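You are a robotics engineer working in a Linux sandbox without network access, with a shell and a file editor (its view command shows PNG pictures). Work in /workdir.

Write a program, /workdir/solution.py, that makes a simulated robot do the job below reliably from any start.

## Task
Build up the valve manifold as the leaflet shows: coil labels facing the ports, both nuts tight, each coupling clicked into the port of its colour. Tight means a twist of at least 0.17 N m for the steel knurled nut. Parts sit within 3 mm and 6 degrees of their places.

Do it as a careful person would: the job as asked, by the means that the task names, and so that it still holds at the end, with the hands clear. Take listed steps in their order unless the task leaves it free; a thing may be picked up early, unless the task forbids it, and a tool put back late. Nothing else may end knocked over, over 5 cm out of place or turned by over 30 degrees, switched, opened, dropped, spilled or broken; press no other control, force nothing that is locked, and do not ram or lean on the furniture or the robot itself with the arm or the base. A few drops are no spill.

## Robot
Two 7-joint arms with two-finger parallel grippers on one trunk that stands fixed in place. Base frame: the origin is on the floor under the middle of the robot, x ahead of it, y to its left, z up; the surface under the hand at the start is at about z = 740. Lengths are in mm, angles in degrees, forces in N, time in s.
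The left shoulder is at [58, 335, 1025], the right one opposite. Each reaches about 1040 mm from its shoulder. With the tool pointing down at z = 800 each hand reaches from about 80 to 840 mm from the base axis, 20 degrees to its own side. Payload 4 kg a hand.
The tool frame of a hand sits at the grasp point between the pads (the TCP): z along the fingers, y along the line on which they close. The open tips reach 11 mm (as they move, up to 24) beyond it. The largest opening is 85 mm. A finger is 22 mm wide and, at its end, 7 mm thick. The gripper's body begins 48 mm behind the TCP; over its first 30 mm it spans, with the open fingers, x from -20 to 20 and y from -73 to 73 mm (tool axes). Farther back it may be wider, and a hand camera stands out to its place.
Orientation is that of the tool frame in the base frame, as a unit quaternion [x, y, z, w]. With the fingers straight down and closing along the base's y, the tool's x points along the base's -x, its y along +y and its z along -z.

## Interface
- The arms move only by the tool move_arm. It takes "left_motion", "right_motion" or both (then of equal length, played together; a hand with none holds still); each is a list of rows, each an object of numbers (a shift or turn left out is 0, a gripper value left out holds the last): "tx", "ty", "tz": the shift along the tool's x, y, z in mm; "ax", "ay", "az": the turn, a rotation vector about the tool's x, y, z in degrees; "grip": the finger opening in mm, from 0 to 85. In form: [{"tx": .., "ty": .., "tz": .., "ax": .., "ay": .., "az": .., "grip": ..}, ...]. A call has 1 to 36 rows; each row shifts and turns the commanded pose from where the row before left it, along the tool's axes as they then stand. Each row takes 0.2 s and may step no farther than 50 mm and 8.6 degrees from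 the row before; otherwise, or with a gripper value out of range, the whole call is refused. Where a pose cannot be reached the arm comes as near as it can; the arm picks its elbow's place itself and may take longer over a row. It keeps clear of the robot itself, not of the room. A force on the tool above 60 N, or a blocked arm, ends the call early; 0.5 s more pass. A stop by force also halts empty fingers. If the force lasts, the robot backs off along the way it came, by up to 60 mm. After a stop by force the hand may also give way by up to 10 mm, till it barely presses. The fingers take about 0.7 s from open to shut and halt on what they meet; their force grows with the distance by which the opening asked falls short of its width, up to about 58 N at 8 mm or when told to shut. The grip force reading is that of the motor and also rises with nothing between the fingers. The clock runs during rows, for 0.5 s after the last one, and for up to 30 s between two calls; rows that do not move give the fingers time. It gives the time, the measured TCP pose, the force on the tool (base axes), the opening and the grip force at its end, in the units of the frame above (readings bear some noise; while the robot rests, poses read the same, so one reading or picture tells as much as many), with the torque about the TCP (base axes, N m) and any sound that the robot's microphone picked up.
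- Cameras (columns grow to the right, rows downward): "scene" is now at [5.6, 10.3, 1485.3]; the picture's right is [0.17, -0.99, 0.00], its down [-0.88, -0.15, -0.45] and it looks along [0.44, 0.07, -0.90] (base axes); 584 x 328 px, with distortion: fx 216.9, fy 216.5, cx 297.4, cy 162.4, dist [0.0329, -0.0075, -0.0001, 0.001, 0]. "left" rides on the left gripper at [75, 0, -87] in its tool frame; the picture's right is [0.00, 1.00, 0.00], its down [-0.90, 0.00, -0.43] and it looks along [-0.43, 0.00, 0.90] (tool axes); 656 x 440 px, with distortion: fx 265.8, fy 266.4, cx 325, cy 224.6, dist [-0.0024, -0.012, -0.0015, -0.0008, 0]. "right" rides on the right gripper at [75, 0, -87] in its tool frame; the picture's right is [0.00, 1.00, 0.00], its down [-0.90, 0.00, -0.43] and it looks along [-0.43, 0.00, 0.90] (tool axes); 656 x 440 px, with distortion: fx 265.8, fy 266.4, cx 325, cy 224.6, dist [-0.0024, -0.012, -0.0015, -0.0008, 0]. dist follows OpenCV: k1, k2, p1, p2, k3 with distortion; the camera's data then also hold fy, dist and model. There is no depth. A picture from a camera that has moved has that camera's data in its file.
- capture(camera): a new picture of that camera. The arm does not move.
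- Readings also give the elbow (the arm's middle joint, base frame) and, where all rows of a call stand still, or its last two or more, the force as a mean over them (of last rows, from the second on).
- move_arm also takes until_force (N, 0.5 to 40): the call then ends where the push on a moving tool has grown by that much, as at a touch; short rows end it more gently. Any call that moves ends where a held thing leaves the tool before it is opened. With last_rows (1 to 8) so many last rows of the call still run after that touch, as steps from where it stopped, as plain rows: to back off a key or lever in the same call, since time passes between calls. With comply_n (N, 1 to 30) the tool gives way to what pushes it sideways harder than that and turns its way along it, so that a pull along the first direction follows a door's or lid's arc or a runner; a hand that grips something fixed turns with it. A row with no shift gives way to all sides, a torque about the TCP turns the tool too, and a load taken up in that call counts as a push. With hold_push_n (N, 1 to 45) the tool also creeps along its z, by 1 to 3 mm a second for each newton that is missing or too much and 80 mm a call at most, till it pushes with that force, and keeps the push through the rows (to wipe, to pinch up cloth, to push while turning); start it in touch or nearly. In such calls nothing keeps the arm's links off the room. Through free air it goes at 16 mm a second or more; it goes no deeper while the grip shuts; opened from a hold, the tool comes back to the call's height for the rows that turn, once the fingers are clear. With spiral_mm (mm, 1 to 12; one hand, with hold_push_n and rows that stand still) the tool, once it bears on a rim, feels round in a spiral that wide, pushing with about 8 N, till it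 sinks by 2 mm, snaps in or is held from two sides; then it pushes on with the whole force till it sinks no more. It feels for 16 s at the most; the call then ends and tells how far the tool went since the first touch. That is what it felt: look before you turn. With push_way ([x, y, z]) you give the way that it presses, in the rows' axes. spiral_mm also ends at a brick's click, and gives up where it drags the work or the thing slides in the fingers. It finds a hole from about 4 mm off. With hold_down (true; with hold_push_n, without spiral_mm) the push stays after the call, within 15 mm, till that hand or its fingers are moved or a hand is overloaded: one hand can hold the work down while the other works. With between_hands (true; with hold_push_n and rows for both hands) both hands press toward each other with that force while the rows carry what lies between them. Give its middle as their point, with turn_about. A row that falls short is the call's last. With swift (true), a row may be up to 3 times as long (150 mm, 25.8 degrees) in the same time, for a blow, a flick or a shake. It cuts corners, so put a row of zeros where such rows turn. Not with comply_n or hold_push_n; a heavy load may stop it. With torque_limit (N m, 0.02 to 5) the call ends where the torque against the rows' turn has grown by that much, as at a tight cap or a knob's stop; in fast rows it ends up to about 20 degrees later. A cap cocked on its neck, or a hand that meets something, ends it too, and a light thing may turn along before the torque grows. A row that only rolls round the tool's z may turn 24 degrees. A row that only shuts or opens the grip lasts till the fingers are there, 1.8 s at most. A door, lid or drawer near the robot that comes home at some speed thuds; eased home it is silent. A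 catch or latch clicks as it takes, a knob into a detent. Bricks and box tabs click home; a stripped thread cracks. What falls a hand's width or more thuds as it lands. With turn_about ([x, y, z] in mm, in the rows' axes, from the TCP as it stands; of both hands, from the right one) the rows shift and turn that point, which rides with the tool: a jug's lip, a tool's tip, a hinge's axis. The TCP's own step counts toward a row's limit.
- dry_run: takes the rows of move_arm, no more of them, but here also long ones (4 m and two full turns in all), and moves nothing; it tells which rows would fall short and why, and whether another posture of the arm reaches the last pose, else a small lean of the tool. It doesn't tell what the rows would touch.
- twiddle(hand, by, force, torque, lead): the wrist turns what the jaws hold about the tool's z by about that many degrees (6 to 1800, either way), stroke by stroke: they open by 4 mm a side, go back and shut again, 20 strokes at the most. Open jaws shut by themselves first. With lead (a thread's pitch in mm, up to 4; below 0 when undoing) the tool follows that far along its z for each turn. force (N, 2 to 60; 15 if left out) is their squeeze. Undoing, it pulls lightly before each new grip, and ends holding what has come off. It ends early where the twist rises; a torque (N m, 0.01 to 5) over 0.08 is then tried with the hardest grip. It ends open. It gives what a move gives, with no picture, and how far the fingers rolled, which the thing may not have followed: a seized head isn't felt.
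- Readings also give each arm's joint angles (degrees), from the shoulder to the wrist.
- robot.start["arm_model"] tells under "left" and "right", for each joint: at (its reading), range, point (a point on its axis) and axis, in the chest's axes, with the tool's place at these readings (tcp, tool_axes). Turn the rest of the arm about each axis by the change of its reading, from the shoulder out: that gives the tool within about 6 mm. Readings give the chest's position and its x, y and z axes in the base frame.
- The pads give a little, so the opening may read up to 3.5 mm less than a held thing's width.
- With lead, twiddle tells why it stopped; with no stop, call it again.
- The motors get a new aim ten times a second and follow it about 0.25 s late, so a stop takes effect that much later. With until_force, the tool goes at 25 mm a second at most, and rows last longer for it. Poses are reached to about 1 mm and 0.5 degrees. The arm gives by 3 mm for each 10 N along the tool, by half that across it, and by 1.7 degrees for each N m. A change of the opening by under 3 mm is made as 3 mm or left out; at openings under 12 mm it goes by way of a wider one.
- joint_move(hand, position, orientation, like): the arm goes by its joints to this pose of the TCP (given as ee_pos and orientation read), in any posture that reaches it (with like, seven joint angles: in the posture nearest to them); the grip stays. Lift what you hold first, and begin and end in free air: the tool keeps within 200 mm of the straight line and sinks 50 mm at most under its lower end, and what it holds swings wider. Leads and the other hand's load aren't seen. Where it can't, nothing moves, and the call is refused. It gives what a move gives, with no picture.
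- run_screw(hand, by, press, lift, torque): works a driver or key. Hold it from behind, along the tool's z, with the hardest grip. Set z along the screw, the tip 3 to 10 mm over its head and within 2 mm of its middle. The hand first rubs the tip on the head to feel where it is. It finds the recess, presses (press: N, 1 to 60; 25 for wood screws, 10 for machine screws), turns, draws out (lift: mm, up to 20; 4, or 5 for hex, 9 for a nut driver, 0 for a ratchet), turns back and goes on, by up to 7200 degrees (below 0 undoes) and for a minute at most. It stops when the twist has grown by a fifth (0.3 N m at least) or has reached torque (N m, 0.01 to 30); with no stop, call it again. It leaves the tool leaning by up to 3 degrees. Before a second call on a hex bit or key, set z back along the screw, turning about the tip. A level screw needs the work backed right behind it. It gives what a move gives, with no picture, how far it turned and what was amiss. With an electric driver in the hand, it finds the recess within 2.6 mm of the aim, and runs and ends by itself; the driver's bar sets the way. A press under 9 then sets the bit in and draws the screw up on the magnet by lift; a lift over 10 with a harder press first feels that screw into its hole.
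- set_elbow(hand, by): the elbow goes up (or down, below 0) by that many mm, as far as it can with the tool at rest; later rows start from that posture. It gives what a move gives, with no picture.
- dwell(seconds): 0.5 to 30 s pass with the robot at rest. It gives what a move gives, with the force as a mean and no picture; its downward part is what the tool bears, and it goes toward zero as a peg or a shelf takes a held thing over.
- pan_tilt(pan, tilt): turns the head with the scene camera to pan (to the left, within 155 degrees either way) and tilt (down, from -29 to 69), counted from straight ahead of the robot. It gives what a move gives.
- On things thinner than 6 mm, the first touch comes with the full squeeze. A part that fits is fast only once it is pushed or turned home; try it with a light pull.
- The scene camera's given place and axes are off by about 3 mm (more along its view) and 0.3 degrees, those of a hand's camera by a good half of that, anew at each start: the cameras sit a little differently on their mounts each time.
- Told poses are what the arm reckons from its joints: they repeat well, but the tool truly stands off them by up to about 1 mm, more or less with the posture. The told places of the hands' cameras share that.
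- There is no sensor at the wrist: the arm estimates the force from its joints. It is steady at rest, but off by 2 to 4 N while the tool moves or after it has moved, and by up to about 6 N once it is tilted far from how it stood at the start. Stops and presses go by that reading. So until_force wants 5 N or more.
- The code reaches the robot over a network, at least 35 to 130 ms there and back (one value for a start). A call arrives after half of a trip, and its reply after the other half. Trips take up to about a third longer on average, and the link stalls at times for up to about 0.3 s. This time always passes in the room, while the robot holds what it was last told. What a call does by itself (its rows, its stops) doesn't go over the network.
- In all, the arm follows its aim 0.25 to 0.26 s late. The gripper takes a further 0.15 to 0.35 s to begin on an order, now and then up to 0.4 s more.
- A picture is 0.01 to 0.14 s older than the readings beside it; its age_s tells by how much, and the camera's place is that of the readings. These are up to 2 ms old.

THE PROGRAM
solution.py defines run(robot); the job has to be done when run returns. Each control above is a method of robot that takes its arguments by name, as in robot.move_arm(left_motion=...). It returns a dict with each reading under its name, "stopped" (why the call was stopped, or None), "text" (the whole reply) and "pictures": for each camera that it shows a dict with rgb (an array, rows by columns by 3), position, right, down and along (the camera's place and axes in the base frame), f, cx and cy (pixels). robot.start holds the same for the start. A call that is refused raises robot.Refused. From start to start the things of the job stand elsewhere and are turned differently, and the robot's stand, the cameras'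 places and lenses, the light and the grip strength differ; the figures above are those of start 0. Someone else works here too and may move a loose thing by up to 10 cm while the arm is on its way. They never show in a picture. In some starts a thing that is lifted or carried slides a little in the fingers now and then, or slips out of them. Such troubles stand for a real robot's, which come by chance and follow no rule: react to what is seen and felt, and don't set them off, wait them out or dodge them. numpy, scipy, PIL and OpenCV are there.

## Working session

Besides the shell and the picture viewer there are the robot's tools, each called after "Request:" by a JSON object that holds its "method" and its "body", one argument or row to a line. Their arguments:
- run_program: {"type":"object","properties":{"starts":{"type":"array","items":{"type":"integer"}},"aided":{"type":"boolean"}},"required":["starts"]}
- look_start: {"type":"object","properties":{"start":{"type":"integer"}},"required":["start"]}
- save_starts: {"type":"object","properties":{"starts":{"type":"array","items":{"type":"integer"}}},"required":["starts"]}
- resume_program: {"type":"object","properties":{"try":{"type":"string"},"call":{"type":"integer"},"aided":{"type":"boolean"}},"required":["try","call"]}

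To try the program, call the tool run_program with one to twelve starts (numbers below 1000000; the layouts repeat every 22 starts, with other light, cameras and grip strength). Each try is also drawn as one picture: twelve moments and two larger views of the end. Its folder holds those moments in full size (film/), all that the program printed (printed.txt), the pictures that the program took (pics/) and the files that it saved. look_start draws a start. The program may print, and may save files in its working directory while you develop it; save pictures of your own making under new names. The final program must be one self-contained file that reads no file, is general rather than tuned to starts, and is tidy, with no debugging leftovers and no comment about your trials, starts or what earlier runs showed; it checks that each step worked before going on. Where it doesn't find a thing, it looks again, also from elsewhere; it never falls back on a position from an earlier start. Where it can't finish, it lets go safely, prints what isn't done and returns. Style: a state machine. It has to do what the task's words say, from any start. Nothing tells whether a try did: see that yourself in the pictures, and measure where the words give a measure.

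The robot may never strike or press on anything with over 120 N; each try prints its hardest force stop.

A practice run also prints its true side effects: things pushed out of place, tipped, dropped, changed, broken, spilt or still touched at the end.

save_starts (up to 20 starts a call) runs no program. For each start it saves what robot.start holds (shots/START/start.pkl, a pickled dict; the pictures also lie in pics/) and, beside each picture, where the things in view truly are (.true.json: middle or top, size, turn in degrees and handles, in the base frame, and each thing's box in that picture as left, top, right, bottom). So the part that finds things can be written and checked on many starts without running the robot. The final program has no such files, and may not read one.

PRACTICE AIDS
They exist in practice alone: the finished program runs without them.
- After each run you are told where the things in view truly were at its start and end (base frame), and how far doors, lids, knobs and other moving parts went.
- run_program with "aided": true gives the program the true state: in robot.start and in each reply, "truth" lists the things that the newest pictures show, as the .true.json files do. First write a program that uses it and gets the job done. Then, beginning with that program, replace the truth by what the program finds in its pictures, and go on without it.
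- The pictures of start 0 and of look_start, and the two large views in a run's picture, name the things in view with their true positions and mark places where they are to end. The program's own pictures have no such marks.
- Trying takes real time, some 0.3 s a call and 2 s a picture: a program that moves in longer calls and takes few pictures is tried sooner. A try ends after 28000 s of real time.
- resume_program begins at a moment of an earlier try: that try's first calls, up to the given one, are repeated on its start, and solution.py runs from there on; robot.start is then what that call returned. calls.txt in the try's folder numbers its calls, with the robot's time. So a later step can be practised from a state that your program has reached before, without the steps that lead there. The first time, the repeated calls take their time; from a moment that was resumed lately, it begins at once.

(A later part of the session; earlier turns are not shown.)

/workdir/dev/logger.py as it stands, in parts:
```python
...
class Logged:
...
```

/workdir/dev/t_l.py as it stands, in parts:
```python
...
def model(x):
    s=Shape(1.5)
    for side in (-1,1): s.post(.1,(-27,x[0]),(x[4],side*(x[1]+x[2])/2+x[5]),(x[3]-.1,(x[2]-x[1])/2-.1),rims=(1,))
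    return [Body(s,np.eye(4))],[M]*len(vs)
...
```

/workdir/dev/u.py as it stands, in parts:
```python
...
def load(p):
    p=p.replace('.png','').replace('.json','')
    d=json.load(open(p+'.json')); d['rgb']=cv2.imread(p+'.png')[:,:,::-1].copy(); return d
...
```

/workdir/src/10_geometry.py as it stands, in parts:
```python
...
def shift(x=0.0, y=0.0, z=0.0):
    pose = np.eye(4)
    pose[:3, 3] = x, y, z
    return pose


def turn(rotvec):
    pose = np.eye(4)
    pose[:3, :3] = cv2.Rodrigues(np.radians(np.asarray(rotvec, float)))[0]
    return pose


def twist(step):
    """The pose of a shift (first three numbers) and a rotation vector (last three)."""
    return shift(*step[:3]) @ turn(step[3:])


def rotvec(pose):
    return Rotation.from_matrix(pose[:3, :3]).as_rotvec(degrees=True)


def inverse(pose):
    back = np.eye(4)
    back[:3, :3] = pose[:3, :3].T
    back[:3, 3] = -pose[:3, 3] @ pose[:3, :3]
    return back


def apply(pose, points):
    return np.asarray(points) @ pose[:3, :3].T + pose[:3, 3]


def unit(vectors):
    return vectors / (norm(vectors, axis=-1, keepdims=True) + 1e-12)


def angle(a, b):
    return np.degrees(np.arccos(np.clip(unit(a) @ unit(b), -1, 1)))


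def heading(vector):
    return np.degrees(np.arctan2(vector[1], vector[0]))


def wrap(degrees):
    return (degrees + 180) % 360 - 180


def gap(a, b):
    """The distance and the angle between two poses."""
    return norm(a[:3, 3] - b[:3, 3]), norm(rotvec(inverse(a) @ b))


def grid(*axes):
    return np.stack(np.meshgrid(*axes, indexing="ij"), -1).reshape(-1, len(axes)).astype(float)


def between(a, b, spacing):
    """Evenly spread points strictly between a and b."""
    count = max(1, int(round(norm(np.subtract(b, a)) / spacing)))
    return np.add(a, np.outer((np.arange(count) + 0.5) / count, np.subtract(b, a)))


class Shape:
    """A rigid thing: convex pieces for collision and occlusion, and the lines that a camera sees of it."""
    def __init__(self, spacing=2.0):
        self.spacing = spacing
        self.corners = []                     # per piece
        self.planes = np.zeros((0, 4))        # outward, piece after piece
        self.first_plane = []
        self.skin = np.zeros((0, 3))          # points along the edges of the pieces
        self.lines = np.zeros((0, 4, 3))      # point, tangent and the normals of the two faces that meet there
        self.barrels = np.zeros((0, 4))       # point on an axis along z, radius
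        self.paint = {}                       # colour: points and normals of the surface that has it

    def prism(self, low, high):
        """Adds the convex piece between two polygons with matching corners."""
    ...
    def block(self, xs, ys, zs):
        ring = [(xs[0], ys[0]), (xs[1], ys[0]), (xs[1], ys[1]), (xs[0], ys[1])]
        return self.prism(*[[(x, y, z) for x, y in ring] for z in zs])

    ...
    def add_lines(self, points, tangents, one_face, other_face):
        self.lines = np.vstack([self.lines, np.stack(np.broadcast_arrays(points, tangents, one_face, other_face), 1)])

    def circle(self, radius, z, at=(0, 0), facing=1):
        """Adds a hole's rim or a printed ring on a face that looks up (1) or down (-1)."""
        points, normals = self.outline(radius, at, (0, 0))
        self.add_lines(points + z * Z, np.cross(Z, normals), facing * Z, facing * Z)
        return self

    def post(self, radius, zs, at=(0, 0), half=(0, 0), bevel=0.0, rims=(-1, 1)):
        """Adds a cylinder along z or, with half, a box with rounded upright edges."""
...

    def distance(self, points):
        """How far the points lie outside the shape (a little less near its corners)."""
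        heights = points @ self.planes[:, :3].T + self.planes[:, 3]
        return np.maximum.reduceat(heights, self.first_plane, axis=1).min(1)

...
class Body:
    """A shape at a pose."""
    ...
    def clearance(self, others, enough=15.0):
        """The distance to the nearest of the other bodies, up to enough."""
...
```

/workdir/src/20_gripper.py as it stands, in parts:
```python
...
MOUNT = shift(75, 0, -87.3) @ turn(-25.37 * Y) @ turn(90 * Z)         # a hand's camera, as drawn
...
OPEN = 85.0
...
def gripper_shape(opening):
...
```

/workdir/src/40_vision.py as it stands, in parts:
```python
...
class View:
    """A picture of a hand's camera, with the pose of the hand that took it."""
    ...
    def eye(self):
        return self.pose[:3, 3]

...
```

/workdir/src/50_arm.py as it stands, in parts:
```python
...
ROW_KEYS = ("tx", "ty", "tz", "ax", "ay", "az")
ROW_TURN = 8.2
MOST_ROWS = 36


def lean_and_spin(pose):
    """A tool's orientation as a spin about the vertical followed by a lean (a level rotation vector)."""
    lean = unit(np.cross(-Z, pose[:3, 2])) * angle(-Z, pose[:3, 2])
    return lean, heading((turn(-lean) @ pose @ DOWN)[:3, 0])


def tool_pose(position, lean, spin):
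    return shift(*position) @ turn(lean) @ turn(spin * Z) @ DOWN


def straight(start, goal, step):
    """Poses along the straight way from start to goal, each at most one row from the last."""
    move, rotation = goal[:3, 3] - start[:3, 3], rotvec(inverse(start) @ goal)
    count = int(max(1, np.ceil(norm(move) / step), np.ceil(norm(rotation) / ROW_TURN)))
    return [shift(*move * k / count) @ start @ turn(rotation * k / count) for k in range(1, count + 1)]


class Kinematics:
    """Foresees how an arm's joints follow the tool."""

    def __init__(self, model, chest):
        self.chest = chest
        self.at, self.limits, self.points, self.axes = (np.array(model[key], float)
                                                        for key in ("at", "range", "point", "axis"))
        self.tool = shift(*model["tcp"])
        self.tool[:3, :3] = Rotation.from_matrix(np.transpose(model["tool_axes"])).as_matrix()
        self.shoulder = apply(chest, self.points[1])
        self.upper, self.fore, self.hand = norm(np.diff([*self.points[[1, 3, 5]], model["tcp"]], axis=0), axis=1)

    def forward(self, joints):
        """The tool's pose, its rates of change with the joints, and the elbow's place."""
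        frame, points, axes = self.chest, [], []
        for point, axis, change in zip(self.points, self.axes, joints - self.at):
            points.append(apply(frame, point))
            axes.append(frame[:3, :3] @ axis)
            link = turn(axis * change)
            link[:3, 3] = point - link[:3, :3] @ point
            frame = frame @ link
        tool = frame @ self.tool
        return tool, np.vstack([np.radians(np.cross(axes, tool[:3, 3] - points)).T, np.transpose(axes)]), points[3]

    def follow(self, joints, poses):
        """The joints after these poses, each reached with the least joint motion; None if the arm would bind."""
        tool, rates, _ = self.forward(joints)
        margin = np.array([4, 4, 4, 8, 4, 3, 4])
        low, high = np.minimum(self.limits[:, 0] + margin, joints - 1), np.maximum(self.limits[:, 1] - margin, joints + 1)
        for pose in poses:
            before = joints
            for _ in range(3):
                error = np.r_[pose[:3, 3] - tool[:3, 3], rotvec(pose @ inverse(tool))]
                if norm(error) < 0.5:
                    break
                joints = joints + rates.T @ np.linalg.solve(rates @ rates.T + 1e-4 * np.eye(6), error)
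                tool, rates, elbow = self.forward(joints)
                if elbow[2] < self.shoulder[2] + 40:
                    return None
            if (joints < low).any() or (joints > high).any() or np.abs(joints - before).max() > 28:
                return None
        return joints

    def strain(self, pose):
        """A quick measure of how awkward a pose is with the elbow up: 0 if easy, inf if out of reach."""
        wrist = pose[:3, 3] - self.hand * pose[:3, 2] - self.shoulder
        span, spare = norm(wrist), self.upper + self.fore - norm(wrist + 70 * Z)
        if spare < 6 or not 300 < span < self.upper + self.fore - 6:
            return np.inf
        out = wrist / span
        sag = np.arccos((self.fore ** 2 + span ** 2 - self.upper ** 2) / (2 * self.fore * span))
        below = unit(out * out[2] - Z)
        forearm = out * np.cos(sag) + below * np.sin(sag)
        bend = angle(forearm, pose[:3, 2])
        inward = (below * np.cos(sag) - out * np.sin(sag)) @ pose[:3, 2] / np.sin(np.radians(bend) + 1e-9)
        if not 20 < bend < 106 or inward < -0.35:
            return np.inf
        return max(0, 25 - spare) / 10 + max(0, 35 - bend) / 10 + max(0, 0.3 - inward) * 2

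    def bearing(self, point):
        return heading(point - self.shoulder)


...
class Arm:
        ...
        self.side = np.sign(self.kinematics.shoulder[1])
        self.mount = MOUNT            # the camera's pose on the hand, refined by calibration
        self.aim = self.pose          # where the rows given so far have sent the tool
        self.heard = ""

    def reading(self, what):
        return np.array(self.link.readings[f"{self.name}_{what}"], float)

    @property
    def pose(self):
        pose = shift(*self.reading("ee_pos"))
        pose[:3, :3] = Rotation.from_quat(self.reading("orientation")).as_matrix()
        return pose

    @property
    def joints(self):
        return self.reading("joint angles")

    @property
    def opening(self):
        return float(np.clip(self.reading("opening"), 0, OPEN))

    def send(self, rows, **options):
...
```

View /workdir/view/a.png

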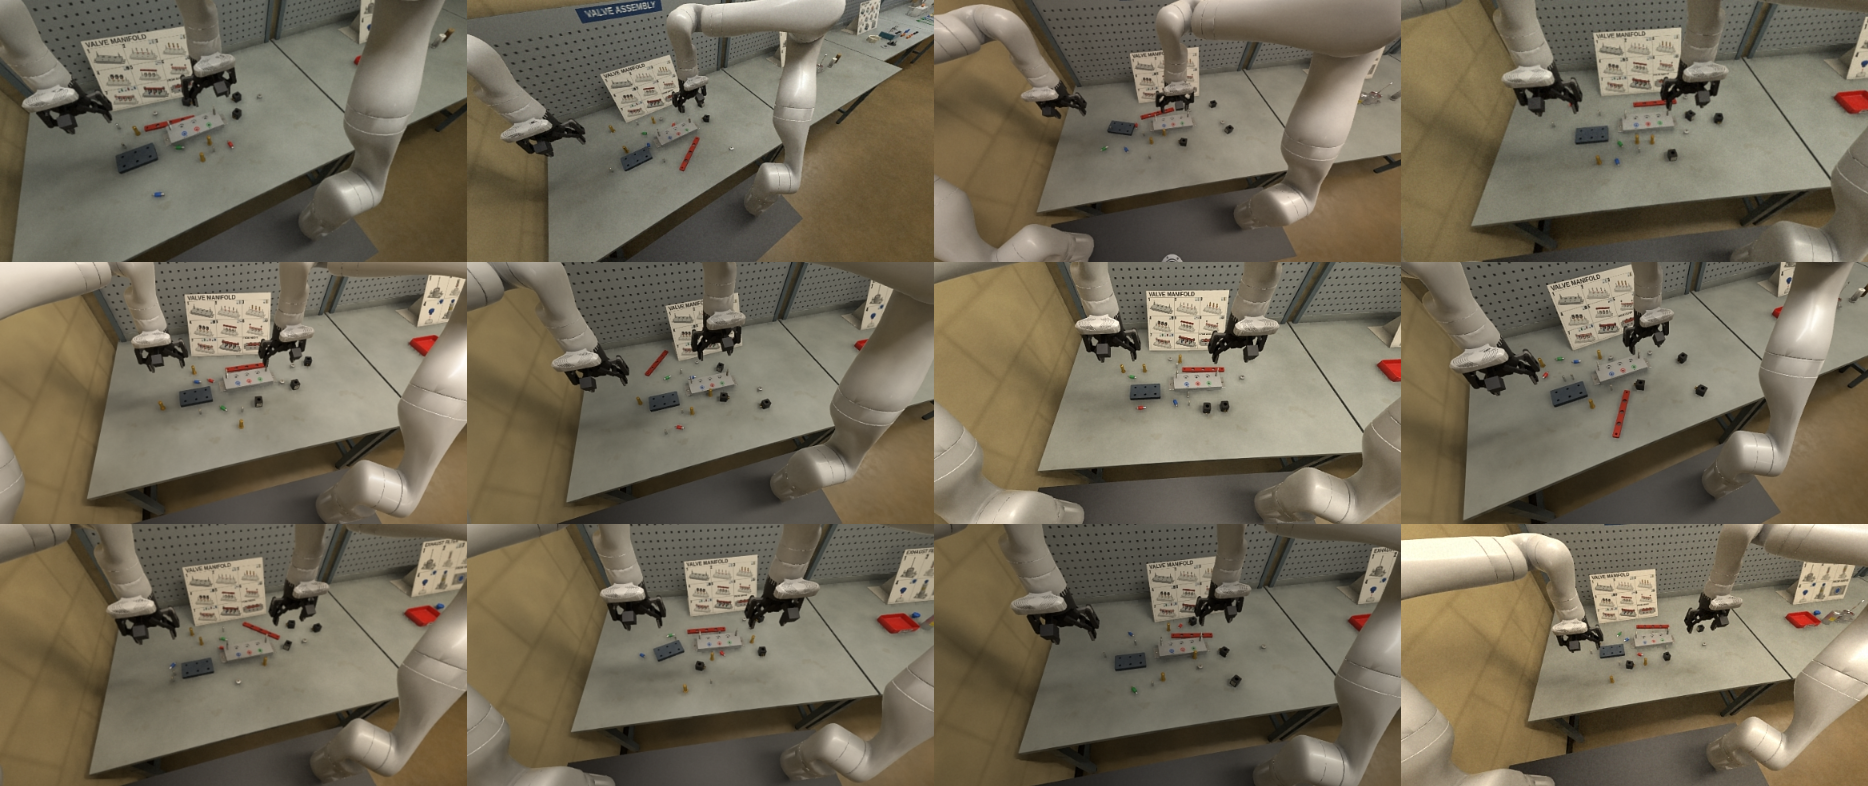

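```bash
cd /workdir; cat > src/30_parts.py <<'EOF'
# ---------------------------------------------------------------- the things on the bench
# A part's frame has its origin in the middle of its foot and z up, as the part is fitted.
# The manifold's frame has its origin on top of the block, in the middle seat, and x from the ports to the seats.

BLOCK_HEIGHT = 30.0
STATIONS = (54.0, 0.0, -54.0)       # y of the seats and ports
PORT_X = -44.0
STUDS = (98.0, -98.0)
PORT_COLOURS = ("green", "red", "blue")
ROUND = tuple(range(0, 360, 20))


@dataclass(eq=False)
class Kind:
    name: str
    shape: Shape
    colour: str
    count: int
    spins: tuple                    # turns about z that leave it the same
    tumbles: tuple = ()             # rotation vectors of the ways it can lie besides upright
    widths: tuple = ()              # (axis, width) across which it can be gripped
    grip_height: float = 0.0
    finger_floor: float = 0.0       # the fingers stay above this height of the upright part
    lead_in: float = 0.0            # how far above its place it first meets the assembly

    @cached_property
    def rests(self):
        """Its poses at rest on the plane z = 0, upright first."""
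        poses = [np.eye(4)]
        for tumble in self.tumbles:
            pose = turn(tumble) @ shift(*-self.shape.middle)
            poses.append(shift(z=-apply(pose, self.shape.lines[:, 0])[:, 2].min()) @ pose)
        return poses


def block_shape():
    shape = Shape(2.5).post(3, (-BLOCK_HEIGHT, 0), at=(-22, 0), half=(43, 112), rims=(1,))
    for y in STATIONS:
        shape.circle(11.85, 0, (PORT_X, y)).circle(6.6, 0, (PORT_X, y)).circle(12.4, 0, (0, y))
    return shape.block((-53, 9), (-141, 141), (-BLOCK_HEIGHT, -25)).block((-29, -15), (-135, 135), (-25, -20))


def coil_shape():
    shape = Shape().post(4.4, (0, 36), half=(11.6, 13.6), bevel=0.3).circle(7.75, 36).circle(7.75, 0, facing=-1)
    return shape.post(1, (8, 28), at=(0, 19), half=(9, 2)).block((-8, 8), (22, 31), (15, 21))


def bar_shape():
    shape = Shape(2.5).post(5, (0, 12), half=(105, 8), bevel=0.3)
    for x in STATIONS:
        shape.circle(8.6, 12, (x, 0))
    for x in STUDS:
        shape.circle(4.1, 12, (x, 0))
    return shape


def leaflet_shape():
    """The leaflet on its stand, from the middle of its lower edge; it leans back along x."""
    shape = Shape(6.0).prism(*[[(0, y, 0), (148, y, 264), (195, y, 0)] for y in (-211, 211)])
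    corners = np.array([(0, -211, 2), (0, 211, 2), (148, 211, 264), (148, -211, 264)])
    for a, b in zip(corners, np.roll(corners, 1, 0)):
        shape.add_lines(between(a, b, 6.0), unit(b - a), Z - 2 * X, Z - 2 * X)
    return shape


BLOCK = block_shape()
STUD = Shape(2.5).post(5.4, (0, 34.5)).post(3, (34.5, 58), bevel=0.3, rims=(1,))
LEAFLET = leaflet_shape()
HOLDER_POCKETS = grid((-48, 0, 48), (-22, 22), (5,))
COIL_PINS = grid((-6, 0, 6), (25, 28), (18,))

HOLDER = Kind("parts holder", Shape(3.0).post(6, (0, 18), half=(66, 34), bevel=0.3), "slate", 1, (0, 180))
PLUNGER = Kind("plunger", Shape().post(4.9, (0, 36), bevel=0.4), "steel", 3, ROUND,
               tumbles=(90 * Y,), widths=((Y, 10),), grip_height=20, finger_floor=16, lead_in=14)
TUBE = Kind("core tube", Shape().post(10.9, (0, 5), bevel=0.3).post(7.3, (5, 50), bevel=0.6, rims=(1,)), "brass", 3, ROUND,
            tumbles=(94.6 * Y, 180 * Y), widths=((Y, 14.7),), grip_height=31, finger_floor=23, lead_in=27)
COIL = Kind("coil", coil_shape(), "black", 3, (0,),
            tumbles=(90 * X, 90 * Y), widths=((X, 32), (Z, 36)), grip_height=18, finger_floor=20, lead_in=45)
BAR = Kind("clamp bar", bar_shape(), "red", 1, (0, 180),
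           tumbles=(90 * X,), widths=((Y, 26),), grip_height=6, finger_floor=2, lead_in=22)
NUT = Kind("nut", Shape().post(11.7, (5.5, 17), bevel=0.3).post(7, (0, 5.5), rims=(-1,)).circle(3, 17).circle(3, 0, facing=-1),
           "steel", 2, ROUND, tumbles=(90 * Y, 180 * Y), widths=((Y, 23.2),), grip_height=10, finger_floor=2.5, lead_in=4)
COUPLING_SHAPE = Shape(1.5).post(4, (0, 12), bevel=0.4, rims=(-1,)).post(8, (12, 33.5), bevel=0.3)
COUPLING_SHAPE.post(3, (33.5, 45), bevel=0.3, rims=(1,))
COUPLINGS = [Kind(f"{colour} coupling", COUPLING_SHAPE, colour, 1, ROUND,
                  tumbles=(90 * Y,), widths=((Y, 16),), grip_height=20, finger_floor=13, lead_in=6.5)
             for colour in PORT_COLOURS]
KINDS = (HOLDER, BAR, COIL, TUBE, *COUPLINGS, NUT, PLUNGER)         # the plainest to see first


class Thing(Body):
    def __init__(self, kind, pose):
        super().__init__(kind.shape, pose)
        self.kind = kind


EOF
python3 - <<'EOF'
s=open('src/50_arm.py').read()
a=s.index('class Kinematics'); 
s=s[:a]+'''class Kinematics:
    """Foresees an arm's postures. With all joints at zero it stands straight up; they twist and bend by turns."""

    SWIVELS = np.radians([0, -12, 12, -25, 25, -40, 40])[:, None]

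    def __init__(self, model, chest):
        self.chest = chest
        self.at, self.limits, self.points, self.axes = (np.array(model[key], float)
                                                        for key in ("at", "range", "point", "axis"))
        self.tool = shift(*model["tcp"])
        self.tool[:3, :3] = Rotation.from_matrix(np.transpose(model["tool_axes"])).as_matrix()
        self.shoulder = apply(chest, self.points[1])
        self.upper, self.fore, self.hand = norm(np.diff([*self.points[[1, 3, 5]], model["tcp"]], axis=0), axis=1)
        self.upright, rates, _ = self.forward(np.zeros(7))
        self.signs = np.sign(rates[3:].sum(0))

    def forward(self, joints):
        """The tool's pose, its rates of change with the joints, and the elbow's place."""
        frame, points, axes = self.chest, [], []
        for point, axis, change in zip(self.points, self.axes, joints - self.at):
            points.append(apply(frame, point))
            axes.append(frame[:3, :3] @ axis)
            link = turn(axis * change)
            link[:3, 3] = point - link[:3, :3] @ point
            frame = frame @ link
        tool = frame @ self.tool
        return tool, np.vstack([np.radians(np.cross(axes, tool[:3, 3] - points)).T, np.transpose(axes)]), points[3]

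    def follow(self, joints, poses):
        """The joints after these poses, each reached with the least joint motion; None if the arm would bind."""
        tool, rates, elbow = self.forward(joints)
        margin = np.array([4, 4, 4, 10, 4, 3, 4])
        low, high = np.minimum(self.limits[:, 0] + margin, joints - 1), np.maximum(self.limits[:, 1] - margin, joints + 1)
        for pose in poses:
            before = joints
            for _ in range(3):
                error = np.r_[pose[:3, 3] - tool[:3, 3], rotvec(pose @ inverse(tool))]
                if norm(error) < 0.5:
                    break
                joints = joints + rates.T @ np.linalg.solve(rates @ rates.T + 1e-4 * np.eye(6), error)
                tool, rates, elbow = self.forward(joints)
            if (joints < low).any() or (joints > high).any() or np.abs(joints - before).max() > 22:
                return None
            if elbow[2] < self.shoulder[2]:
                return None
        return joints

    def strain(self, joints):
        """How awkward postures are: near a joint's end, stretched, with a straight wrist or a swung elbow."""
        spare = np.minimum(joints - self.limits[:, 0], self.limits[:, 1] - joints)
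        bends = np.abs(joints[..., 1::2])
        return ((np.maximum(0, (22, 20, 22, 12, 22, 14, 20) - spare) ** 2).sum(-1) / 40
                + (np.maximum(0, (12, 32, 30) - bends) ** 2).sum(-1) / 70 + (joints[..., 2] / 75) ** 2)

    def wrist(self, pose):
        """Where the wrist is, from the shoulder."""
        return pose[:3, 3] - self.hand * pose[:3, 2] - self.shoulder

    def posture(self, pose):
        """The strain and the joints of the easiest posture with the elbow up; the strain is inf out of reach."""
        wrist = self.wrist(pose)
        span, out = norm(wrist), unit(wrist)
        if not 260 < span < self.upper + self.fore - 5:
            return np.inf, None
        along = (self.upper ** 2 + span ** 2 - self.fore ** 2) / (2 * span)
        up = unit(Z - out * out[2])
        bulge = up * np.cos(self.SWIVELS) + np.cross(out, up) * np.sin(self.SWIVELS)
        elbow = along * out + np.sqrt(self.upper ** 2 - along ** 2) * bulge
        hinge = np.cross(bulge, out)
        upper, fore = (np.stack([np.cross(hinge, z), hinge, z], -1) for z in (unit(elbow), unit(wrist - elbow)))
        hand = fore.transpose(0, 2, 1) @ pose[:3, :3] @ self.upright[:3, :3].T
        joints = np.c_[twist_bend_twist(upper), [angle(elbow[0], wrist - elbow[0])] * len(elbow), twist_bend_twist(hand)]
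        flipped = joints * (1, 1, 1, 1, 1, -1, 1) + (0, 0, 0, 0, 180, 0, 180)
        joints = wrap(np.vstack([joints, flipped]) * self.signs)
        strain = self.strain(joints)
        return strain.min(), joints[strain.argmin()]


def twist_bend_twist(frames):
    return np.degrees([np.arctan2(frames[:, 1, 2], frames[:, 0, 2]), np.arccos(np.clip(frames[:, 2, 2], -1, 1)),
                       np.arctan2(frames[:, 2, 1], -frames[:, 2, 0])]).T


class Link:
    """The robot, and its newest readings."""

    def __init__(self, robot):
        self.robot, self.readings = robot, dict(robot.start)

    def call(self, control, **arguments):
        try:
            reply = getattr(self.robot, control)(**arguments)
        except self.robot.Refused as refusal:
            raise Hitch(f"{control} was refused: {refusal}") from None
        self.readings.update(reply)
        return reply


class Arm:
    def __init__(self, link, name):
        self.link, self.name = link, name
        chest = shift(*link.readings["chest position"])
        chest[:3, :3] = np.transpose(link.readings["chest axes"])
        self.kinematics = Kinematics(link.readings["arm_model"][name], chest)
        self.side = np.sign(self.kinematics.shoulder[1])
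        self.mount = MOUNT            # the camera's pose on the hand, refined by calibration
        self.aim = self.pose          # where the rows given so far have sent the tool

    def reading(self, what):
        return np.array(self.link.readings[f"{self.name}_{what}"], float)

    @property
    def pose(self):
        pose = shift(*self.reading("ee_pos"))
        pose[:3, :3] = Rotation.from_quat(self.reading("orientation")).as_matrix()
        return pose

    @property
    def joints(self):
        return self.reading("joint angles")

    @property
    def opening(self):
        return float(np.clip(self.reading("opening"), 0, OPEN + 1))

    def play(self, rows, **options):
        return self.link.call("move_arm", **{f"{self.name}_motion": rows}, **options)

    def follow(self, poses, grip=None, **options):
        """Sends the tool through the poses; returns why it was stopped, or None."""
        rows = []
        for pose in poses:
            step, self.aim = inverse(self.aim) @ pose, pose
            rows.append(dict(zip(ROW_KEYS, np.r_[step[:3, 3], rotvec(step)].round(4).tolist())))
        if grip is not None:
            rows[0]["grip"] = float(grip)
        for first in range(0, len(rows), MOST_ROWS):
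            stopped = self.play(rows[first:first + MOST_ROWS], **options)["stopped"]
            if stopped:
                self.aim = self.pose
                return stopped
        return None

    def glide(self, poses, **options):
        """Moves through free air and comes to rest. The joints stick a little, so a small miss is only half believed."""
        stopped = self.follow(poses + poses[-1:], **options)
        if stopped:
            raise Hitch(f"the {self.name} hand was stopped: {stopped}")
        miss = inverse(self.aim) @ self.pose
        miss = np.r_[miss[:3, 3], rotvec(miss)]
        self.aim = self.aim @ twist(miss * (0.5 if norm(miss) < 2 else 1))

    def move(self, goal, step=25.0, **options):
        self.glide(straight(self.aim, goal, step), **options)

    def swing(self, goal, joints):
        """Goes by the joints, into the given posture."""
        reply = self.link.call("joint_move", hand=self.name, position=goal[:3, 3].tolist(), like=joints.tolist(),
                               orientation=Rotation.from_matrix(goal[:3, :3]).as_quat().tolist())
        self.aim = self.pose
        if reply["stopped"]:
            raise Hitch(f"the {self.name} hand was stopped: {reply['stopped']}")

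    def grip(self, opening):
        self.play([{"grip": float(np.clip(opening, 0, OPEN))}])

    def look(self):
        picture = self.link.call("capture", camera=self.name)["pictures"][self.name]
        return View(picture, self, self.pose, self.opening)


'''
s=s.replace('''MOST_ROWS = 36

''','''MOST_ROWS = 36
MOST_STRAIN = 4.5


class Hitch(Exception):
    """A step did not go as planned."""

''')
open('src/50_arm.py','w').write(s)
EOF
cat > src/55_travel.py <<'EOF'
# ---------------------------------------------------------------- getting about

class Pilot:
    """Takes a hand from place to place, clear of what is on the bench, while the other one waits aside."""

    HEADROOM = 20.0

    def __init__(self, arms, bench):
        self.arms, self.bench = arms, bench

    def berth(self, arm, bearing=38.0):
        """A high pose near the shoulder, so many degrees to the arm's own side."""
        place = arm.kinematics.shoulder * (1, 1, 0) + apply(turn(arm.side * bearing * Z), 410 * X)
        return tool_pose(place + (self.bench.height + 270) * Z, 0 * Z, arm.side * (bearing + 50))

    def park(self, arm):
        if gap(arm.pose, self.berth(arm))[0] > 20:
            self.cross(arm, self.berth(arm))

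    def travel(self, arm, goal, load=None, grip=None):
        """Brings the tool to the goal; load is what it holds, as a body in the tool's frame."""
        for other in self.arms:
            if other is not arm:
                self.park(other)
        self.cross(arm, goal, load, grip)
        if max(gap(arm.pose, goal)) > 2.5:
            arm.move(goal)
        if max(gap(arm.pose, goal)) > 4:
            raise Hitch(f"the {arm.name} hand falls short of its goal")

    def is_clear(self, arm, poses, load=None, margin=HEADROOM):
        carried = [Body(gripper_shape(OPEN if arm.opening > 55 else 55), np.eye(4)), Body(gripper_shape(10), np.eye(4))]
        obstacles = self.bench.obstacles()
        for pose, body in product(poses, carried + [load] * bool(load)):
            moved = Body(body.shape, pose @ body.pose)
            if moved.lowest < self.bench.height + margin or moved.clearance(obstacles, margin) < margin:
                return False
        return True

    def cross(self, arm, goal, load=None, grip=None):
        strain, posture = arm.kinematics.posture(goal)
        if posture is None:
            raise Hitch(f"the {arm.name} hand can't reach its goal")
        for route in self.routes(arm, goal, load):
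            joints = arm.kinematics.follow(arm.joints, route)
            if joints is not None and arm.kinematics.strain(joints) < strain + 1:
                return arm.glide(route, grip=grip)
        return self.change_posture(arm, goal, posture, load, grip)

    def routes(self, arm, goal, load):
        """Ways up, across and down, no higher than need be: the hand spinning the short way, then the long way."""
        (lean, spin), (end_lean, end_spin) = lean_and_spin(arm.aim), lean_and_spin(goal)
        start, across = arm.aim[:3, 3] * (1, 1, 0), (goal[:3, 3] - arm.aim[:3, 3]) * (1, 1, 0)
        short = wrap(end_spin - spin)
        for swing in (short, short - 360 * np.sign(short)):
            count = int(max(norm(across) / (35 if load else 45), (abs(swing) + norm(end_lean - lean)) / ROW_TURN)) + 1
            for height in max(arm.aim[2, 3], goal[2, 3]) + np.arange(0, 140, 20):
                level = [tool_pose(start + k * across + height * Z, lean + k * (end_lean - lean), spin + k * swing)
                         for k in np.linspace(0, 1, count + 1)]
                if self.is_clear(arm, level[1:-1], load):
                    yield straight(arm.aim, level[0], 30) + level[1:] + level[-1:] + straight(level[-1], goal, 30)
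                    break

    def climb(self, arm, joints, pose):
        """The way up from a pose, drawing a stretched arm in, and the joints at its top."""
        way = [pose]
        while pose[2, 3] < self.bench.height + 230:
            wrist = arm.kinematics.wrist(pose)
            pose = shift(*20 * Z - unit(wrist * (1, 1, 0)) * 10 * (norm(wrist) > 680)) @ pose
            higher = arm.kinematics.follow(joints, [pose])
            if higher is None:
                break
            joints = higher
            way.append(pose)
        return way, joints

    def change_posture(self, arm, goal, posture, load, grip):
        """Goes up, swings by the joints (past a pose near the shoulder if need be) and comes down."""
        up, first = self.climb(arm, arm.joints, arm.aim)
        down, last = self.climb(arm, posture, goal)
        near = self.berth(arm, -10.0)
        arm.glide(up, grip=grip)
        sweep = [arm.kinematics.forward(joints)[0] for joints in np.linspace(first, last, 25)]
        sag = min(sweep[0][2, 3], sweep[-1][2, 3]) - min(pose[2, 3] for pose in sweep)
        if sag > 40 or not self.is_clear(arm, sweep, load):
            arm.swing(near, arm.kinematics.posture(near)[1])
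        arm.swing(down[-1], last)
        arm.glide(down[::-1])

    def vantage(self, arm, point, distance):
        """The least leaning pose from which the arm's camera sees the point past its fingers, or None."""
        bearing = heading(point - arm.kinematics.shoulder)
        for lean in (0, 15, 30, 45):
            facing = tool_pose(point, apply(turn(bearing * Z), -lean * Y), bearing + 30 * arm.side)
            pose = facing @ shift(*-MOUNT[:3, 3] - distance * unit(Z - 0.27 * X))
            if arm.kinematics.posture(pose)[0] < 1.5 and self.is_clear(arm, [pose]):
                return pose
        return None

    def look_over(self, points, distance=255.0):
        """Pictures of the points, each taken by the arm on its side."""
        views = []
        for arm in self.arms:
            poses = [self.vantage(arm, point, distance) for point in points if (point[1] > 0) == (arm.side > 0)]
            poses = [pose for pose in poses if pose is not None]
            while poses:
                self.travel(arm, poses.pop(np.argmin([gap(arm.aim, pose)[0] for pose in poses])), grip=OPEN)
                views.append(arm.look())
        return views


EOF
python3 - <<'EOF'
s=open('/workdir/src/10_geometry.py').read()
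s=s.replace('''    def distance(self, points):
        return self.shape.distance(apply(inverse(self.pose), points))
''','''    @property
    def lowest(self):
        return (self.shape.skin @ self.pose[2, :3]).min() + self.pose[2, 3]

    def distance(self, points):
        return self.shape.distance(apply(inverse(self.pose), points))
''').replace('''        self.paint = {}                       # colour: points and normals of the surface that has it
''','')
open('/workdir/src/10_geometry.py','w').write(s)
EOF
cat > dev/x3.py <<'EOF'
class Bench0:
    height=740.
    def obstacles(s): return []
def run(robot):
    r=Logged(robot); link=Link(r); arms=[Arm(link,'left'),Arm(link,'right')]
    p=Pilot(arms,Bench0())
    p.look_over(grid((380,510,640,790),(-450,-270,-90,90,270,450),(740,)))
EOF
cat > dev/fake.py <<'EOF'
# kinematic stand-in for the robot, to try motion logic offline
import pickle
class Fake:
    class Refused(Exception): pass
    def __init__(s,n):
        s.start=pickle.load(open(f'/workdir/shots/{n}/start.pkl','rb')); s.r={k:v for k,v in s.start.items() if k!='pictures'}; L=Link(s); s.a={h:Arm(L,h) for h in ('left','right')}; s.T={h:a.pose for h,a in s.a.items()}; s.q={h:a.joints for h,a in s.a.items()}; s.rows=0; s.calls=0; s.swings=0
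    def out(s,h):
        s.calls+=1; s.r.update({h+'_ee_pos':s.T[h][:3,3].round(1).tolist(),h+'_orientation':Rotation.from_matrix(s.T[h][:3,:3]).as_quat().tolist(),h+'_joint angles':s.q[h].round(1).tolist(),'stopped':None,'text':''}); return dict(s.r)
    def move_arm(s,**k):
        h='left' if 'left_motion' in k else 'right'
        for r in k[h+'_motion']:
            v=np.array([r.get(x,0) for x in ROW_KEYS],float); assert norm(v[:3])<=50 and norm(v[3:])<=8.6,v
            s.T[h]=s.T[h]@twist(v); q=s.a[h].kinematics.follow(s.q[h],[s.T[h]]); s.rows+=1
            if q is None: print('BIND',h,s.q[h].round(),s.T[h][:3,3]); q=s.a[h].kinematics.posture(s.T[h])[1]
            s.q[h]=q
            if 'grip' in r: s.r[h+'_opening']=r['grip']
        return s.out(h)
    def joint_move(s,hand,position,orientation,like):
        T=shift(*position); T[:3,:3]=Rotation.from_quat(orientation).as_matrix(); s.T[hand]=T; s.q[hand]=np.array(like); s.swings+=1; return s.out(hand)
    def capture(s,camera): return dict(pictures={camera:s.start['pictures'][camera]},text='')
EOF
cat > dev/t_k.py <<'EOF'
from core import *
for f in ('fake','logger','x3'): exec(open(f'dev/{f}.py').read())
F=Fake(0)
for h in ('left','right'):
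    k=F.a[h].kinematics
    for T in (F.a[h].pose,tool_pose((600,-100,800),30*Y,70),tool_pose((600,-100,800),-45*Y,10)):
        s,q=k.posture(T); print(s,q,q is not None and gap(k.forward(q)[0],T))
os.chdir('/tmp'); run(F); print(F.rows,F.calls,F.swings)
EOF
python3 dev/t_k.py | grep -v capture | sed 's/F=.*j=/j=/' | cut -c1-200
```

```text
0.519090777188715 [-23.35  24.04 -54.04  81.98  19.38  83.71 149.62] (np.float64(11.137891435485667), np.float64(0.01672732314210909))
inf None False
0.0 [53.42 55.26  0.   86.16 78.88 35.36 49.95] (np.float64(5.572452653403937), np.float64(0.010850702889750857))
0.10945986617601257 [  1.56  23.91 -24.81  78.13   9.95  80.09 153.81] (np.float64(7.05359447635827), np.float64(0.004076491386621496))
inf None False
0.0 [ 36.14  45.85   0.   116.19 127.93  31.93  30.13] (np.float64(5.703923077348214), np.float64(0.011188109595781528))
   #1 t=0.0  r {16} p=[382.1,-587.7,1010.0] yaw=-88.0 tilt=0.0 j=[-54,18,-21,94,6,70,124] rt=0.0 
   #2 t=0.0  l {12} p=[517.9,273.2,898.9] yaw=21.8 tilt=0.0 j=[-16,34,-36,95,23,58,131] rt=0.0 
   #4 t=0.0  l {7} p=[388.1,272.7,898.9] yaw=18.6 tilt=0.0 j=[-23,20,-41,119,18,47,132] rt=0.0 
   #6 t=0.0  l {9} p=[388.5,88.9,898.9] yaw=-7.3 tilt=0.0 j=[5,31,-45,106,27,55,125] rt=0.0 
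   #8 t=0.0  l {7} p=[518.5,90.2,898.9] yaw=1.5 tilt=0.0 j=[5,42,-40,83,28,65,129] rt=0.0 
   #10 t=0.0  l {7} p=[648.5,91.1,898.9] yaw=7.2 tilt=0.0 j=[9,56,-36,52,30,80,136] rt=0.0 
   #12 t=0.0  l {7} p=[759.1,104.8,895.3] yaw=10.6 tilt=15.0 j=[7,60,-34,46,33,66,137] rt=0.0 
   #14 t=0.0  l {8} p=[756.5,277.3,895.4] yaw=24.1 tilt=15.0 j=[-9,54,-33,58,31,60,134] rt=0.0 
   #16 t=0.0  l {7} p=[647.8,273.4,898.9] yaw=23.6 tilt=0.0 j=[-10,50,-34,65,27,72,134] rt=0.0 
   #18 t=0.0  l {9} p=[646.4,455.6,898.9] yaw=41.2 tilt=0.0 j=[-26,50,-31,63,24,73,136] rt=0.0 
   #20 t=0.0  l {7} p=[755.8,449.0,895.4] yaw=38.1 tilt=15.0 j=[-22,54,-30,56,29,60,136] rt=0.0 
   #22 t=0.0  l {10} p=[516.1,455.9,898.9] yaw=44.3 tilt=0.0 j=[-37,35,-33,93,22,58,132] rt=0.0 
   #24 t=0.0  l {7} p=[385.5,456.5,898.8] yaw=49.6 tilt=0.0 j=[-49,21,-36,116,17,48,134] rt=0.0 
   #26 t=0.0  l {12} p=[381.3,587.5,1010.0] yaw=88.0 tilt=0.0 j=[-59,18,-28,94,9,70,122] rt=0.0 
   #27 t=0.0  r {12} p=[385.5,-456.5,898.9] yaw=-49.7 tilt=0.0 j=[-45,20,-30,116,14,47,138] rt=0.0 
   #29 t=0.0  r {7} p=[516.1,-456.0,898.9] yaw=-44.3 tilt=0.0 j=[-34,34,-29,93,19,58,135] rt=0.0 
   #31 t=0.0  r {7} p=[646.4,-455.6,898.9] yaw=-41.2 tilt=0.0 j=[-24,49,-27,63,21,72,138] rt=0.0 
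   #33 t=0.0  r {7} p=[755.8,-448.9,895.4] yaw=-38.1 tilt=15.0 j=[-20,54,-26,56,25,60,138] rt=0.0 
   #35 t=0.0  r {8} p=[756.5,-277.3,895.4] yaw=-24.0 tilt=15.0 j=[-8,53,-29,58,27,59,136] rt=0.0 
   #37 t=0.0  r {7} p=[647.8,-273.4,898.8] yaw=-23.6 tilt=0.0 j=[-9,49,-30,65,24,72,136] rt=0.0 
   #39 t=0.0  r {7} p=[517.9,-273.2,898.9] yaw=-21.8 tilt=0.0 j=[-15,34,-34,95,22,57,132] rt=0.0 
   #41 t=0.0  r {7} p=[388.1,-272.7,898.9] yaw=-18.5 tilt=0.0 j=[-21,20,-39,119,17,47,133] rt=0.0 
   #43 t=0.0  r {9} p=[388.5,-88.9,898.9] yaw=7.4 tilt=0.0 j=[6,30,-44,106,26,54,126] rt=0.0 
   #45 t=0.0  r {7} p=[518.5,-90.2,898.9] yaw=-1.5 tilt=0.0 j=[6,42,-38,84,27,64,130] rt=0.0 
   #47 t=0.0  r {7} p=[648.5,-91.1,898.9] yaw=-7.1 tilt=0.0 j=[10,56,-34,52,28,79,137] rt=0.0 
   #49 t=0.0  r {7} p=[759.1,-104.8,895.3] yaw=-10.6 tilt=15.0 j=[7,59,-33,46,32,66,137] rt=0.0 
217 26 0
```

```bash
cd /workdir; cat src/*.py dev/logger.py dev/x3.py > solution.py
```

```text
(no output)
```

Request:
{"method": "run_program", "body": {
  "starts": [0,1,2,3,4,5,6,7,8,9,10],
  "aided": true
}}

```text
start 0: the program crashed; ended at 34 s after 26 calls; force stops 0; side effects: none; picture: runs/013_start0/film.png
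truly, at the start (base frame, mm): valve plunger middle [488.0, -152.0, 758.0], turned 24.0 degrees; brass core tube middle [417.0, 117.0, 765.0], turned 82.0 degrees; black solenoid coil middle [652.0, -322.0, 758.0], turned -7.0 degrees; valve plunger middle [625.0, 49.0, 758.0], turned 47.0 degrees; brass core tube middle [427.0, 0.0, 765.0], turned 38.0 degrees; black solenoid coil middle [458.0, -354.0, 758.0], turned 10.0 degrees; valve plunger middle [519.0, -90.0, 758.0], turned -125.0 degrees; brass core tube middle [472.0, 33.0, 765.0], turned 2.0 degrees; black solenoid coil middle [421.0, -99.0, 758.0], turned 101.0 degrees; red clamp bar middle [736.0, -33.0, 746.0], turned -91.0 degrees; blue outlet coupling middle [675.0, 199.0, 748.0], turned 142.0 degrees; red outlet coupling middle [624.0, 133.0, 748.0], turned -93.0 degrees; green outlet coupling middle [464.0, 305.0, 748.0], turned -61.0 degrees; steel knurled nut middle [479.0, -28.0, 748.0], turned 47.0 degrees; steel knurled nut middle [631.0, -475.0, 748.0], turned 13.0 degrees; valve parts holder middle [555.0, 145.0, 749.0], turned -90.0 degrees
truly, at the end (base frame, mm): brass core tube middle [417.0, 117.0, 765.0], turned 82.0 degrees; black solenoid coil middle [652.0, -322.0, 758.0], turned -7.0 degrees; brass core tube middle [427.0, 0.0, 765.0], turned 38.0 degrees; black solenoid coil middle [458.0, -354.0, 758.0], turned 10.0 degrees; brass core tube middle [472.0, 33.0, 765.0], turned 2.0 degrees; black solenoid coil middle [421.0, -99.0, 758.0], turned 101.0 degrees; red clamp bar middle [736.0, -33.0, 746.0], turned -91.0 degrees; blue outlet coupling middle [675.0, 199.0, 748.0], turned 142.0 degrees; red outlet coupling middle [624.0, 133.0, 748.0], turned -93.0 degrees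; green outlet coupling middle [464.0, 305.0, 748.0], turned -61.0 degrees; steel knurled nut middle [479.0, -28.0, 748.0], turned 47.0 degrees; steel knurled nut middle [631.0, -475.0, 748.0], turned 13.0 degrees
.4,0.3,-2.0] T=[-0.15,0.12,0.06] o=85.2 g=0.1 j=[-48,21,-34,116,16,47,135] rt=0.9
   #15 capture left pic6
   #16 t=21.4  l {9} p=[387.7,273.0,899.3] yaw=18.5 tilt=0.2 F=[0.6,-2.9,-0.8] T=[0.25,0.01,0.0] o=85.2 g=0.1 j=[-26,21,-45,119,20,47,131] rt=1.1
   #17 capture left pic7
   #18 t=23.7  l {9} p=[388.8,89.2,899.4] yaw=-7.5 tilt=0.4 F=[1.1,-1.2,1.5] T=[0.03,0.2,-0.01] o=85.2 g=0.0 j=[3,32,-48,106,28,55,124] rt=1.1
   #19 capture left pic8
   #20 t=25.8  l {7} p=[518.7,90.2,899.5] yaw=1.4 tilt=0.2 F=[0.0,-1.4,0.8] T=[0.01,0.02,0.01] o=85.2 g=0.1 j=[4,43,-42,83,30,66,127] rt=0.9
   #21 capture left pic9
   #22 t=27.7  l {7} p=[649.0,91.1,898.8] yaw=7.3 tilt=0.1 F=[-1.7,-0.9,-0.4] T=[-0.07,-0.1,0.09] o=85.2 g=0.0 j=[8,57,-38,51,32,80,135] rt=0.9
   #23 capture left pic10
   #24 t=29.8  l {7} p=[758.9,105.0,896.3] yaw=10.6 tilt=14.8 F=[0.8,-1.1,1.6] T=[0.23,0.16,0.06] o=85.2 g=0.1 j=[6,60,-36,46,35,67,136] rt=0.9
   #25 capture left pic11
   #26 t=34.0  l {21} p=[424.7,531.1,1008.7] yaw=78.7 tilt=1.9 F=[1.1,0.3,-0.3] T=[-0.06,0.04,0.01] o=85.2 g=0.0 j=[-51,18,-28,94,8,68,123] rt=2.0 the left forearm leant on something, up to 26 N stops so far: 1 stopped in row 18 (left hand): the arm was blocked; the commanded pose is now the measured one
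Traceback (most recent call last):
  File "solution.py", line 768, in run
    p.look_over(grid((380,510,640,790),(-450,-270,-90,90,270,450),(740,)))
    ~~~~~~~~~~~^^^^^^^^^^^^^^^^^^^^^^^^^^^^^^^^^^^^^^^^^^^^^^^^^^^^^^^^^^^
  File "solution.py", line 732, in look_over
    self.travel(arm, poses.pop(np.argmin([gap(arm.aim, pose)[0] for pose in poses])), grip=OPEN)
    ~~~~~~~~~~~^^^^^^^^^^^^^^^^^^^^^^^^^^^^^^^^^^^^^^^^^^^^^^^^^^^^^^^^^^^^^^^^^^^^^^^^^^^^^^^^^
  File "solution.py", line 649, in travel
    self.park(other)
    ~~~~~~~~~^^^^^^^
  File "solution.py", line 643, in park
    self.cross(arm, self.berth(arm))
    ~~~~~~~~~~^^^^^^^^^^^^^^^^^^^^^^
  File "solution.py", line 672, in cross
    return arm.glide(route, grip=grip)
           ~~~~~~~~~^^^^^^^^^^^^^^^^^^
  File "solution.py", line 602, in glide
    raise Hitch(f"the {self.name} hand was stopped: {stopped}")
<run_path>.Hitch: the left hand was stopped: stopped in row 18 (left hand): the arm was blocked; the commanded pose is now the measured one

start 1: the program crashed; ended at 36 s after 26 calls; force stops 0; side effects: none; picture: runs/013_start1/film.png
truly, at the start (base frame, mm): valve plunger middle [739.0, 188.0, 758.0], turned -39.0 degrees; brass core tube middle [678.0, 122.0, 765.0], turned 19.0 degrees; black solenoid coil middle [681.0, -342.0, 758.0], turned 12.0 degrees; valve plunger middle [627.0, 181.0, 758.0], turned 164.0 degrees; brass core tube middle [439.0, -85.0, 765.0], turned -50.0 degrees; black solenoid coil middle [754.0, -127.0, 758.0], turned 137.0 degrees; valve plunger middle [456.0, -140.0, 758.0], turned -70.0 degrees; brass core tube middle [500.0, -137.0, 765.0], turned 81.0 degrees; black solenoid coil middle [583.0, -298.0, 758.0], turned 32.0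 degrees; red clamp bar middle [672.0, -18.0, 746.0], turned 82.0 degrees; blue outlet coupling middle [373.0, 105.0, 748.0], turned -112.0 degrees; red outlet coupling middle [454.0, -212.0, 748.0], turned 5.0 degrees; green outlet coupling middle [531.0, -16.0, 748.0], turned -115.0 degrees; steel knurled nut middle [755.0, 29.0, 748.0], turned 171.0 degrees; steel knurled nut middle [646.0, -455.0, 748.0], turned 73.0 degrees; valve parts holder middle [555.0, 145.0, 749.0], turned -90.0 degrees
truly, at the end (base frame, mm): valve plunger middle [739.0, 188.0, 758.0], turned -39.0 degrees; brass core tube middle [678.0, 122.0, 765.0], turned 19.0 degrees; black solenoid coil middle [681.0, -342.0, 758.0], turned 12.0 degrees; valve plunger middle [627.0, 181.0, 758.0], turned 164.0 degrees; brass core tube middle [439.0, -85.0, 765.0], turned -50.0 degrees; black solenoid coil middle [754.0, -127.0, 758.0], turned 137.0 degrees; valve plunger middle [456.0, -140.0, 758.0], turned -70.0 degrees; brass core tube middle [500.0, -137.0, 765.0], turned 81.0 degrees; black solenoid coil middle [583.0, -298.0, 758.0], turned 32.0 degrees; red clamp bar middle [672.0, -18.0, 746.0], turned 82.0 degrees; blue outlet coupling middle [373.0, 105.0, 748.0], turned -112.0 degrees; red outlet coupling middle [454.0, -212.0, 748.0], turned 5.0 degrees; green outlet coupling middle [531.0, -16.0, 748.0], turned -115.0 degrees; steel knurled nut middle [755.0, 29.0, 748.0], turned 171.0 degrees; steel knurled nut middle [646.0, -455.0, 748.0], turned 73.0 degrees
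[385.7,456.3,899.5] yaw=49.5 tilt=0.2 F=[1.5,-1.0,-2.0] T=[0.13,0.29,0.05] o=85.2 g=0.1 j=[-50,22,-37,116,17,48,134] rt=1.1
   #17 capture left pic7
   #18 t=23.2  l {7} p=[516.4,455.7,898.9] yaw=44.4 tilt=0.3 F=[0.6,0.4,-0.1] T=[-0.35,0.18,0.0] o=85.2 g=0.0 j=[-38,35,-35,93,23,59,131] rt=0.9
   #19 capture left pic8
   #20 t=25.2  l {7} p=[646.5,454.8,898.9] yaw=41.2 tilt=0.2 F=[0.3,-0.2,-3.0] T=[0.08,0.05,-0.11] o=85.2 g=0.1 j=[-27,50,-33,63,26,73,135] rt=0.9
   #21 capture left pic9
   #22 t=27.3  l {7} p=[756.3,449.1,895.3] yaw=38.1 tilt=15.0 F=[-1.2,1.2,-0.7] T=[-0.17,-0.12,-0.11] o=85.2 g=0.0 j=[-22,55,-32,56,30,61,135] rt=0.9
   #23 capture left pic10
   #24 t=31.1  l {16} p=[387.1,89.5,899.0] yaw=-7.7 tilt=0.1 F=[2.7,0.9,-1.5] T=[-0.15,0.47,-0.12] o=85.2 g=0.1 j=[3,32,-48,106,29,55,124] rt=1.6
   #25 capture left pic11
   #26 t=35.8  l {19} p=[382.4,518.8,1010.6] yaw=78.2 tilt=0.7 F=[0.9,1.3,-0.3] T=[-0.39,0.36,-0.03] o=85.2 g=0.2 j=[-51,13,-25,100,5,69,127] rt=2.0 the left forearm leant on something, up to 58 N hardest press of base, trunk or arm so far: 51 N stops so far: 1 stopped in row 17 (left hand): the arm was blocked (forearm on something outside); the commanded pose is now the measured one
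Traceback (most recent call last):
  File "solution.py", line 768, in run
    p.look_over(grid((380,510,640,790),(-450,-270,-90,90,270,450),(740,)))
    ~~~~~~~~~~~^^^^^^^^^^^^^^^^^^^^^^^^^^^^^^^^^^^^^^^^^^^^^^^^^^^^^^^^^^^
  File "solution.py", line 732, in look_over
    self.travel(arm, poses.pop(np.argmin([gap(arm.aim, pose)[0] for pose in poses])), grip=OPEN)
    ~~~~~~~~~~~^^^^^^^^^^^^^^^^^^^^^^^^^^^^^^^^^^^^^^^^^^^^^^^^^^^^^^^^^^^^^^^^^^^^^^^^^^^^^^^^^
  File "solution.py", line 649, in travel
    self.park(other)
    ~~~~~~~~~^^^^^^^
  File "solution.py", line 643, in park
    self.cross(arm, self.berth(arm))
    ~~~~~~~~~~^^^^^^^^^^^^^^^^^^^^^^
  File "solution.py", line 672, in cross
    return arm.glide(route, grip=grip)
           ~~~~~~~~~^^^^^^^^^^^^^^^^^^
  File "solution.py", line 602, in glide
    raise Hitch(f"the {self.name} hand was stopped: {stopped}")
<run_path>.Hitch: the left hand was stopped: stopped in row 17 (left hand): the arm was blocked (forearm on something outside); the commanded pose is now the measured one

start 2: the program crashed; ended at 24 s after 18 calls; force stops 0; side effects: none; picture: runs/013_start2/film.png
truly, at the start (base frame, mm): brass core tube middle [757.0, -125.0, 765.0], turned 73.0 degrees; black solenoid coil middle [602.0, -415.0, 758.0], turned -43.0 degrees; valve plunger middle [550.0, 169.0, 758.0], turned 108.0 degrees; brass core tube middle [630.0, 78.0, 765.0], turned -169.0 degrees; black solenoid coil middle [743.0, -458.0, 758.0], turned -71.0 degrees; valve plunger middle [464.0, -72.0, 758.0], turned 137.0 degrees; brass core tube middle [820.0, 108.0, 765.0], turned -74.0 degrees; black solenoid coil middle [754.0, -324.0, 758.0], turned 57.0 degrees; red clamp bar middle [438.0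, -212.0, 746.0], turned 128.0 degrees; blue outlet coupling middle [604.0, -36.0, 748.0], turned -98.0 degrees; red outlet coupling middle [668.0, -218.0, 748.0], turned -40.0 degrees; green outlet coupling middle [698.0, -45.0, 748.0], turned 54.0 degrees; steel knurled nut middle [340.0, -419.0, 748.0], turned 57.0 degrees; steel knurled nut middle [757.0, -173.0, 748.0], turned -52.0 degrees; valve parts holder middle [555.0, 45.0, 749.0], turned -90.0 degrees
truly, at the end (base frame, mm): valve plunger middle [792.0, -33.0, 758.0], turned -159.0 degrees; brass core tube middle [757.0, -125.0, 765.0], turned 73.0 degrees; black solenoid coil middle [602.0, -415.0, 758.0], turned -43.0 degrees; valve plunger middle [550.0, 169.0, 758.0], turned 108.0 degrees; brass core tube middle [630.0, 78.0, 765.0], turned -169.0 degrees; black solenoid coil middle [743.0, -458.0, 758.0], turned -71.0 degrees; brass core tube middle [820.0, 108.0, 765.0], turned -74.0 degrees; black solenoid coil middle [754.0, -324.0, 758.0], turned 57.0 degrees; red clamp bar middle [438.0, -212.0, 746.0], turned 128.0 degrees; blue outlet coupling middle [604.0, -36.0, 748.0], turned -98.0 degrees; green outlet coupling middle [698.0, -45.0, 748.0], turned 54.0 degrees; steel knurled nut middle [340.0, -419.0, 748.0], turned 57.0 degrees; valve parts holder middle [555.0, 45.0, 749.0], turned -90.0 degrees
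 o=85.1 g=0.1 j=[9,28,-38,106,22,53,130] rt=1.1
   #7 capture left pic2
   #8 t=13.1  l {7} p=[518.9,90.7,899.2] yaw=1.3 tilt=0.2 F=[2.2,0.3,-1.2] T=[-0.05,0.26,0.15] o=85.1 g=0.0 j=[8,40,-34,84,24,63,133] rt=0.9
   #9 capture left pic3
   #10 t=15.2  l {7} p=[648.1,91.0,898.9] yaw=7.5 tilt=0.3 F=[1.5,-1.1,-3.2] T=[0.2,0.11,0.08] o=85.1 g=0.1 j=[11,55,-30,52,24,78,138] rt=1.0
   #11 capture left pic4
   #12 t=17.2  l {7} p=[759.4,104.8,894.9] yaw=10.5 tilt=15.0 F=[0.3,-1.9,-2.3] T=[0.33,-0.24,0.11] o=85.1 g=0.2 j=[8,59,-28,46,27,65,139] rt=0.9
   #13 capture left pic5
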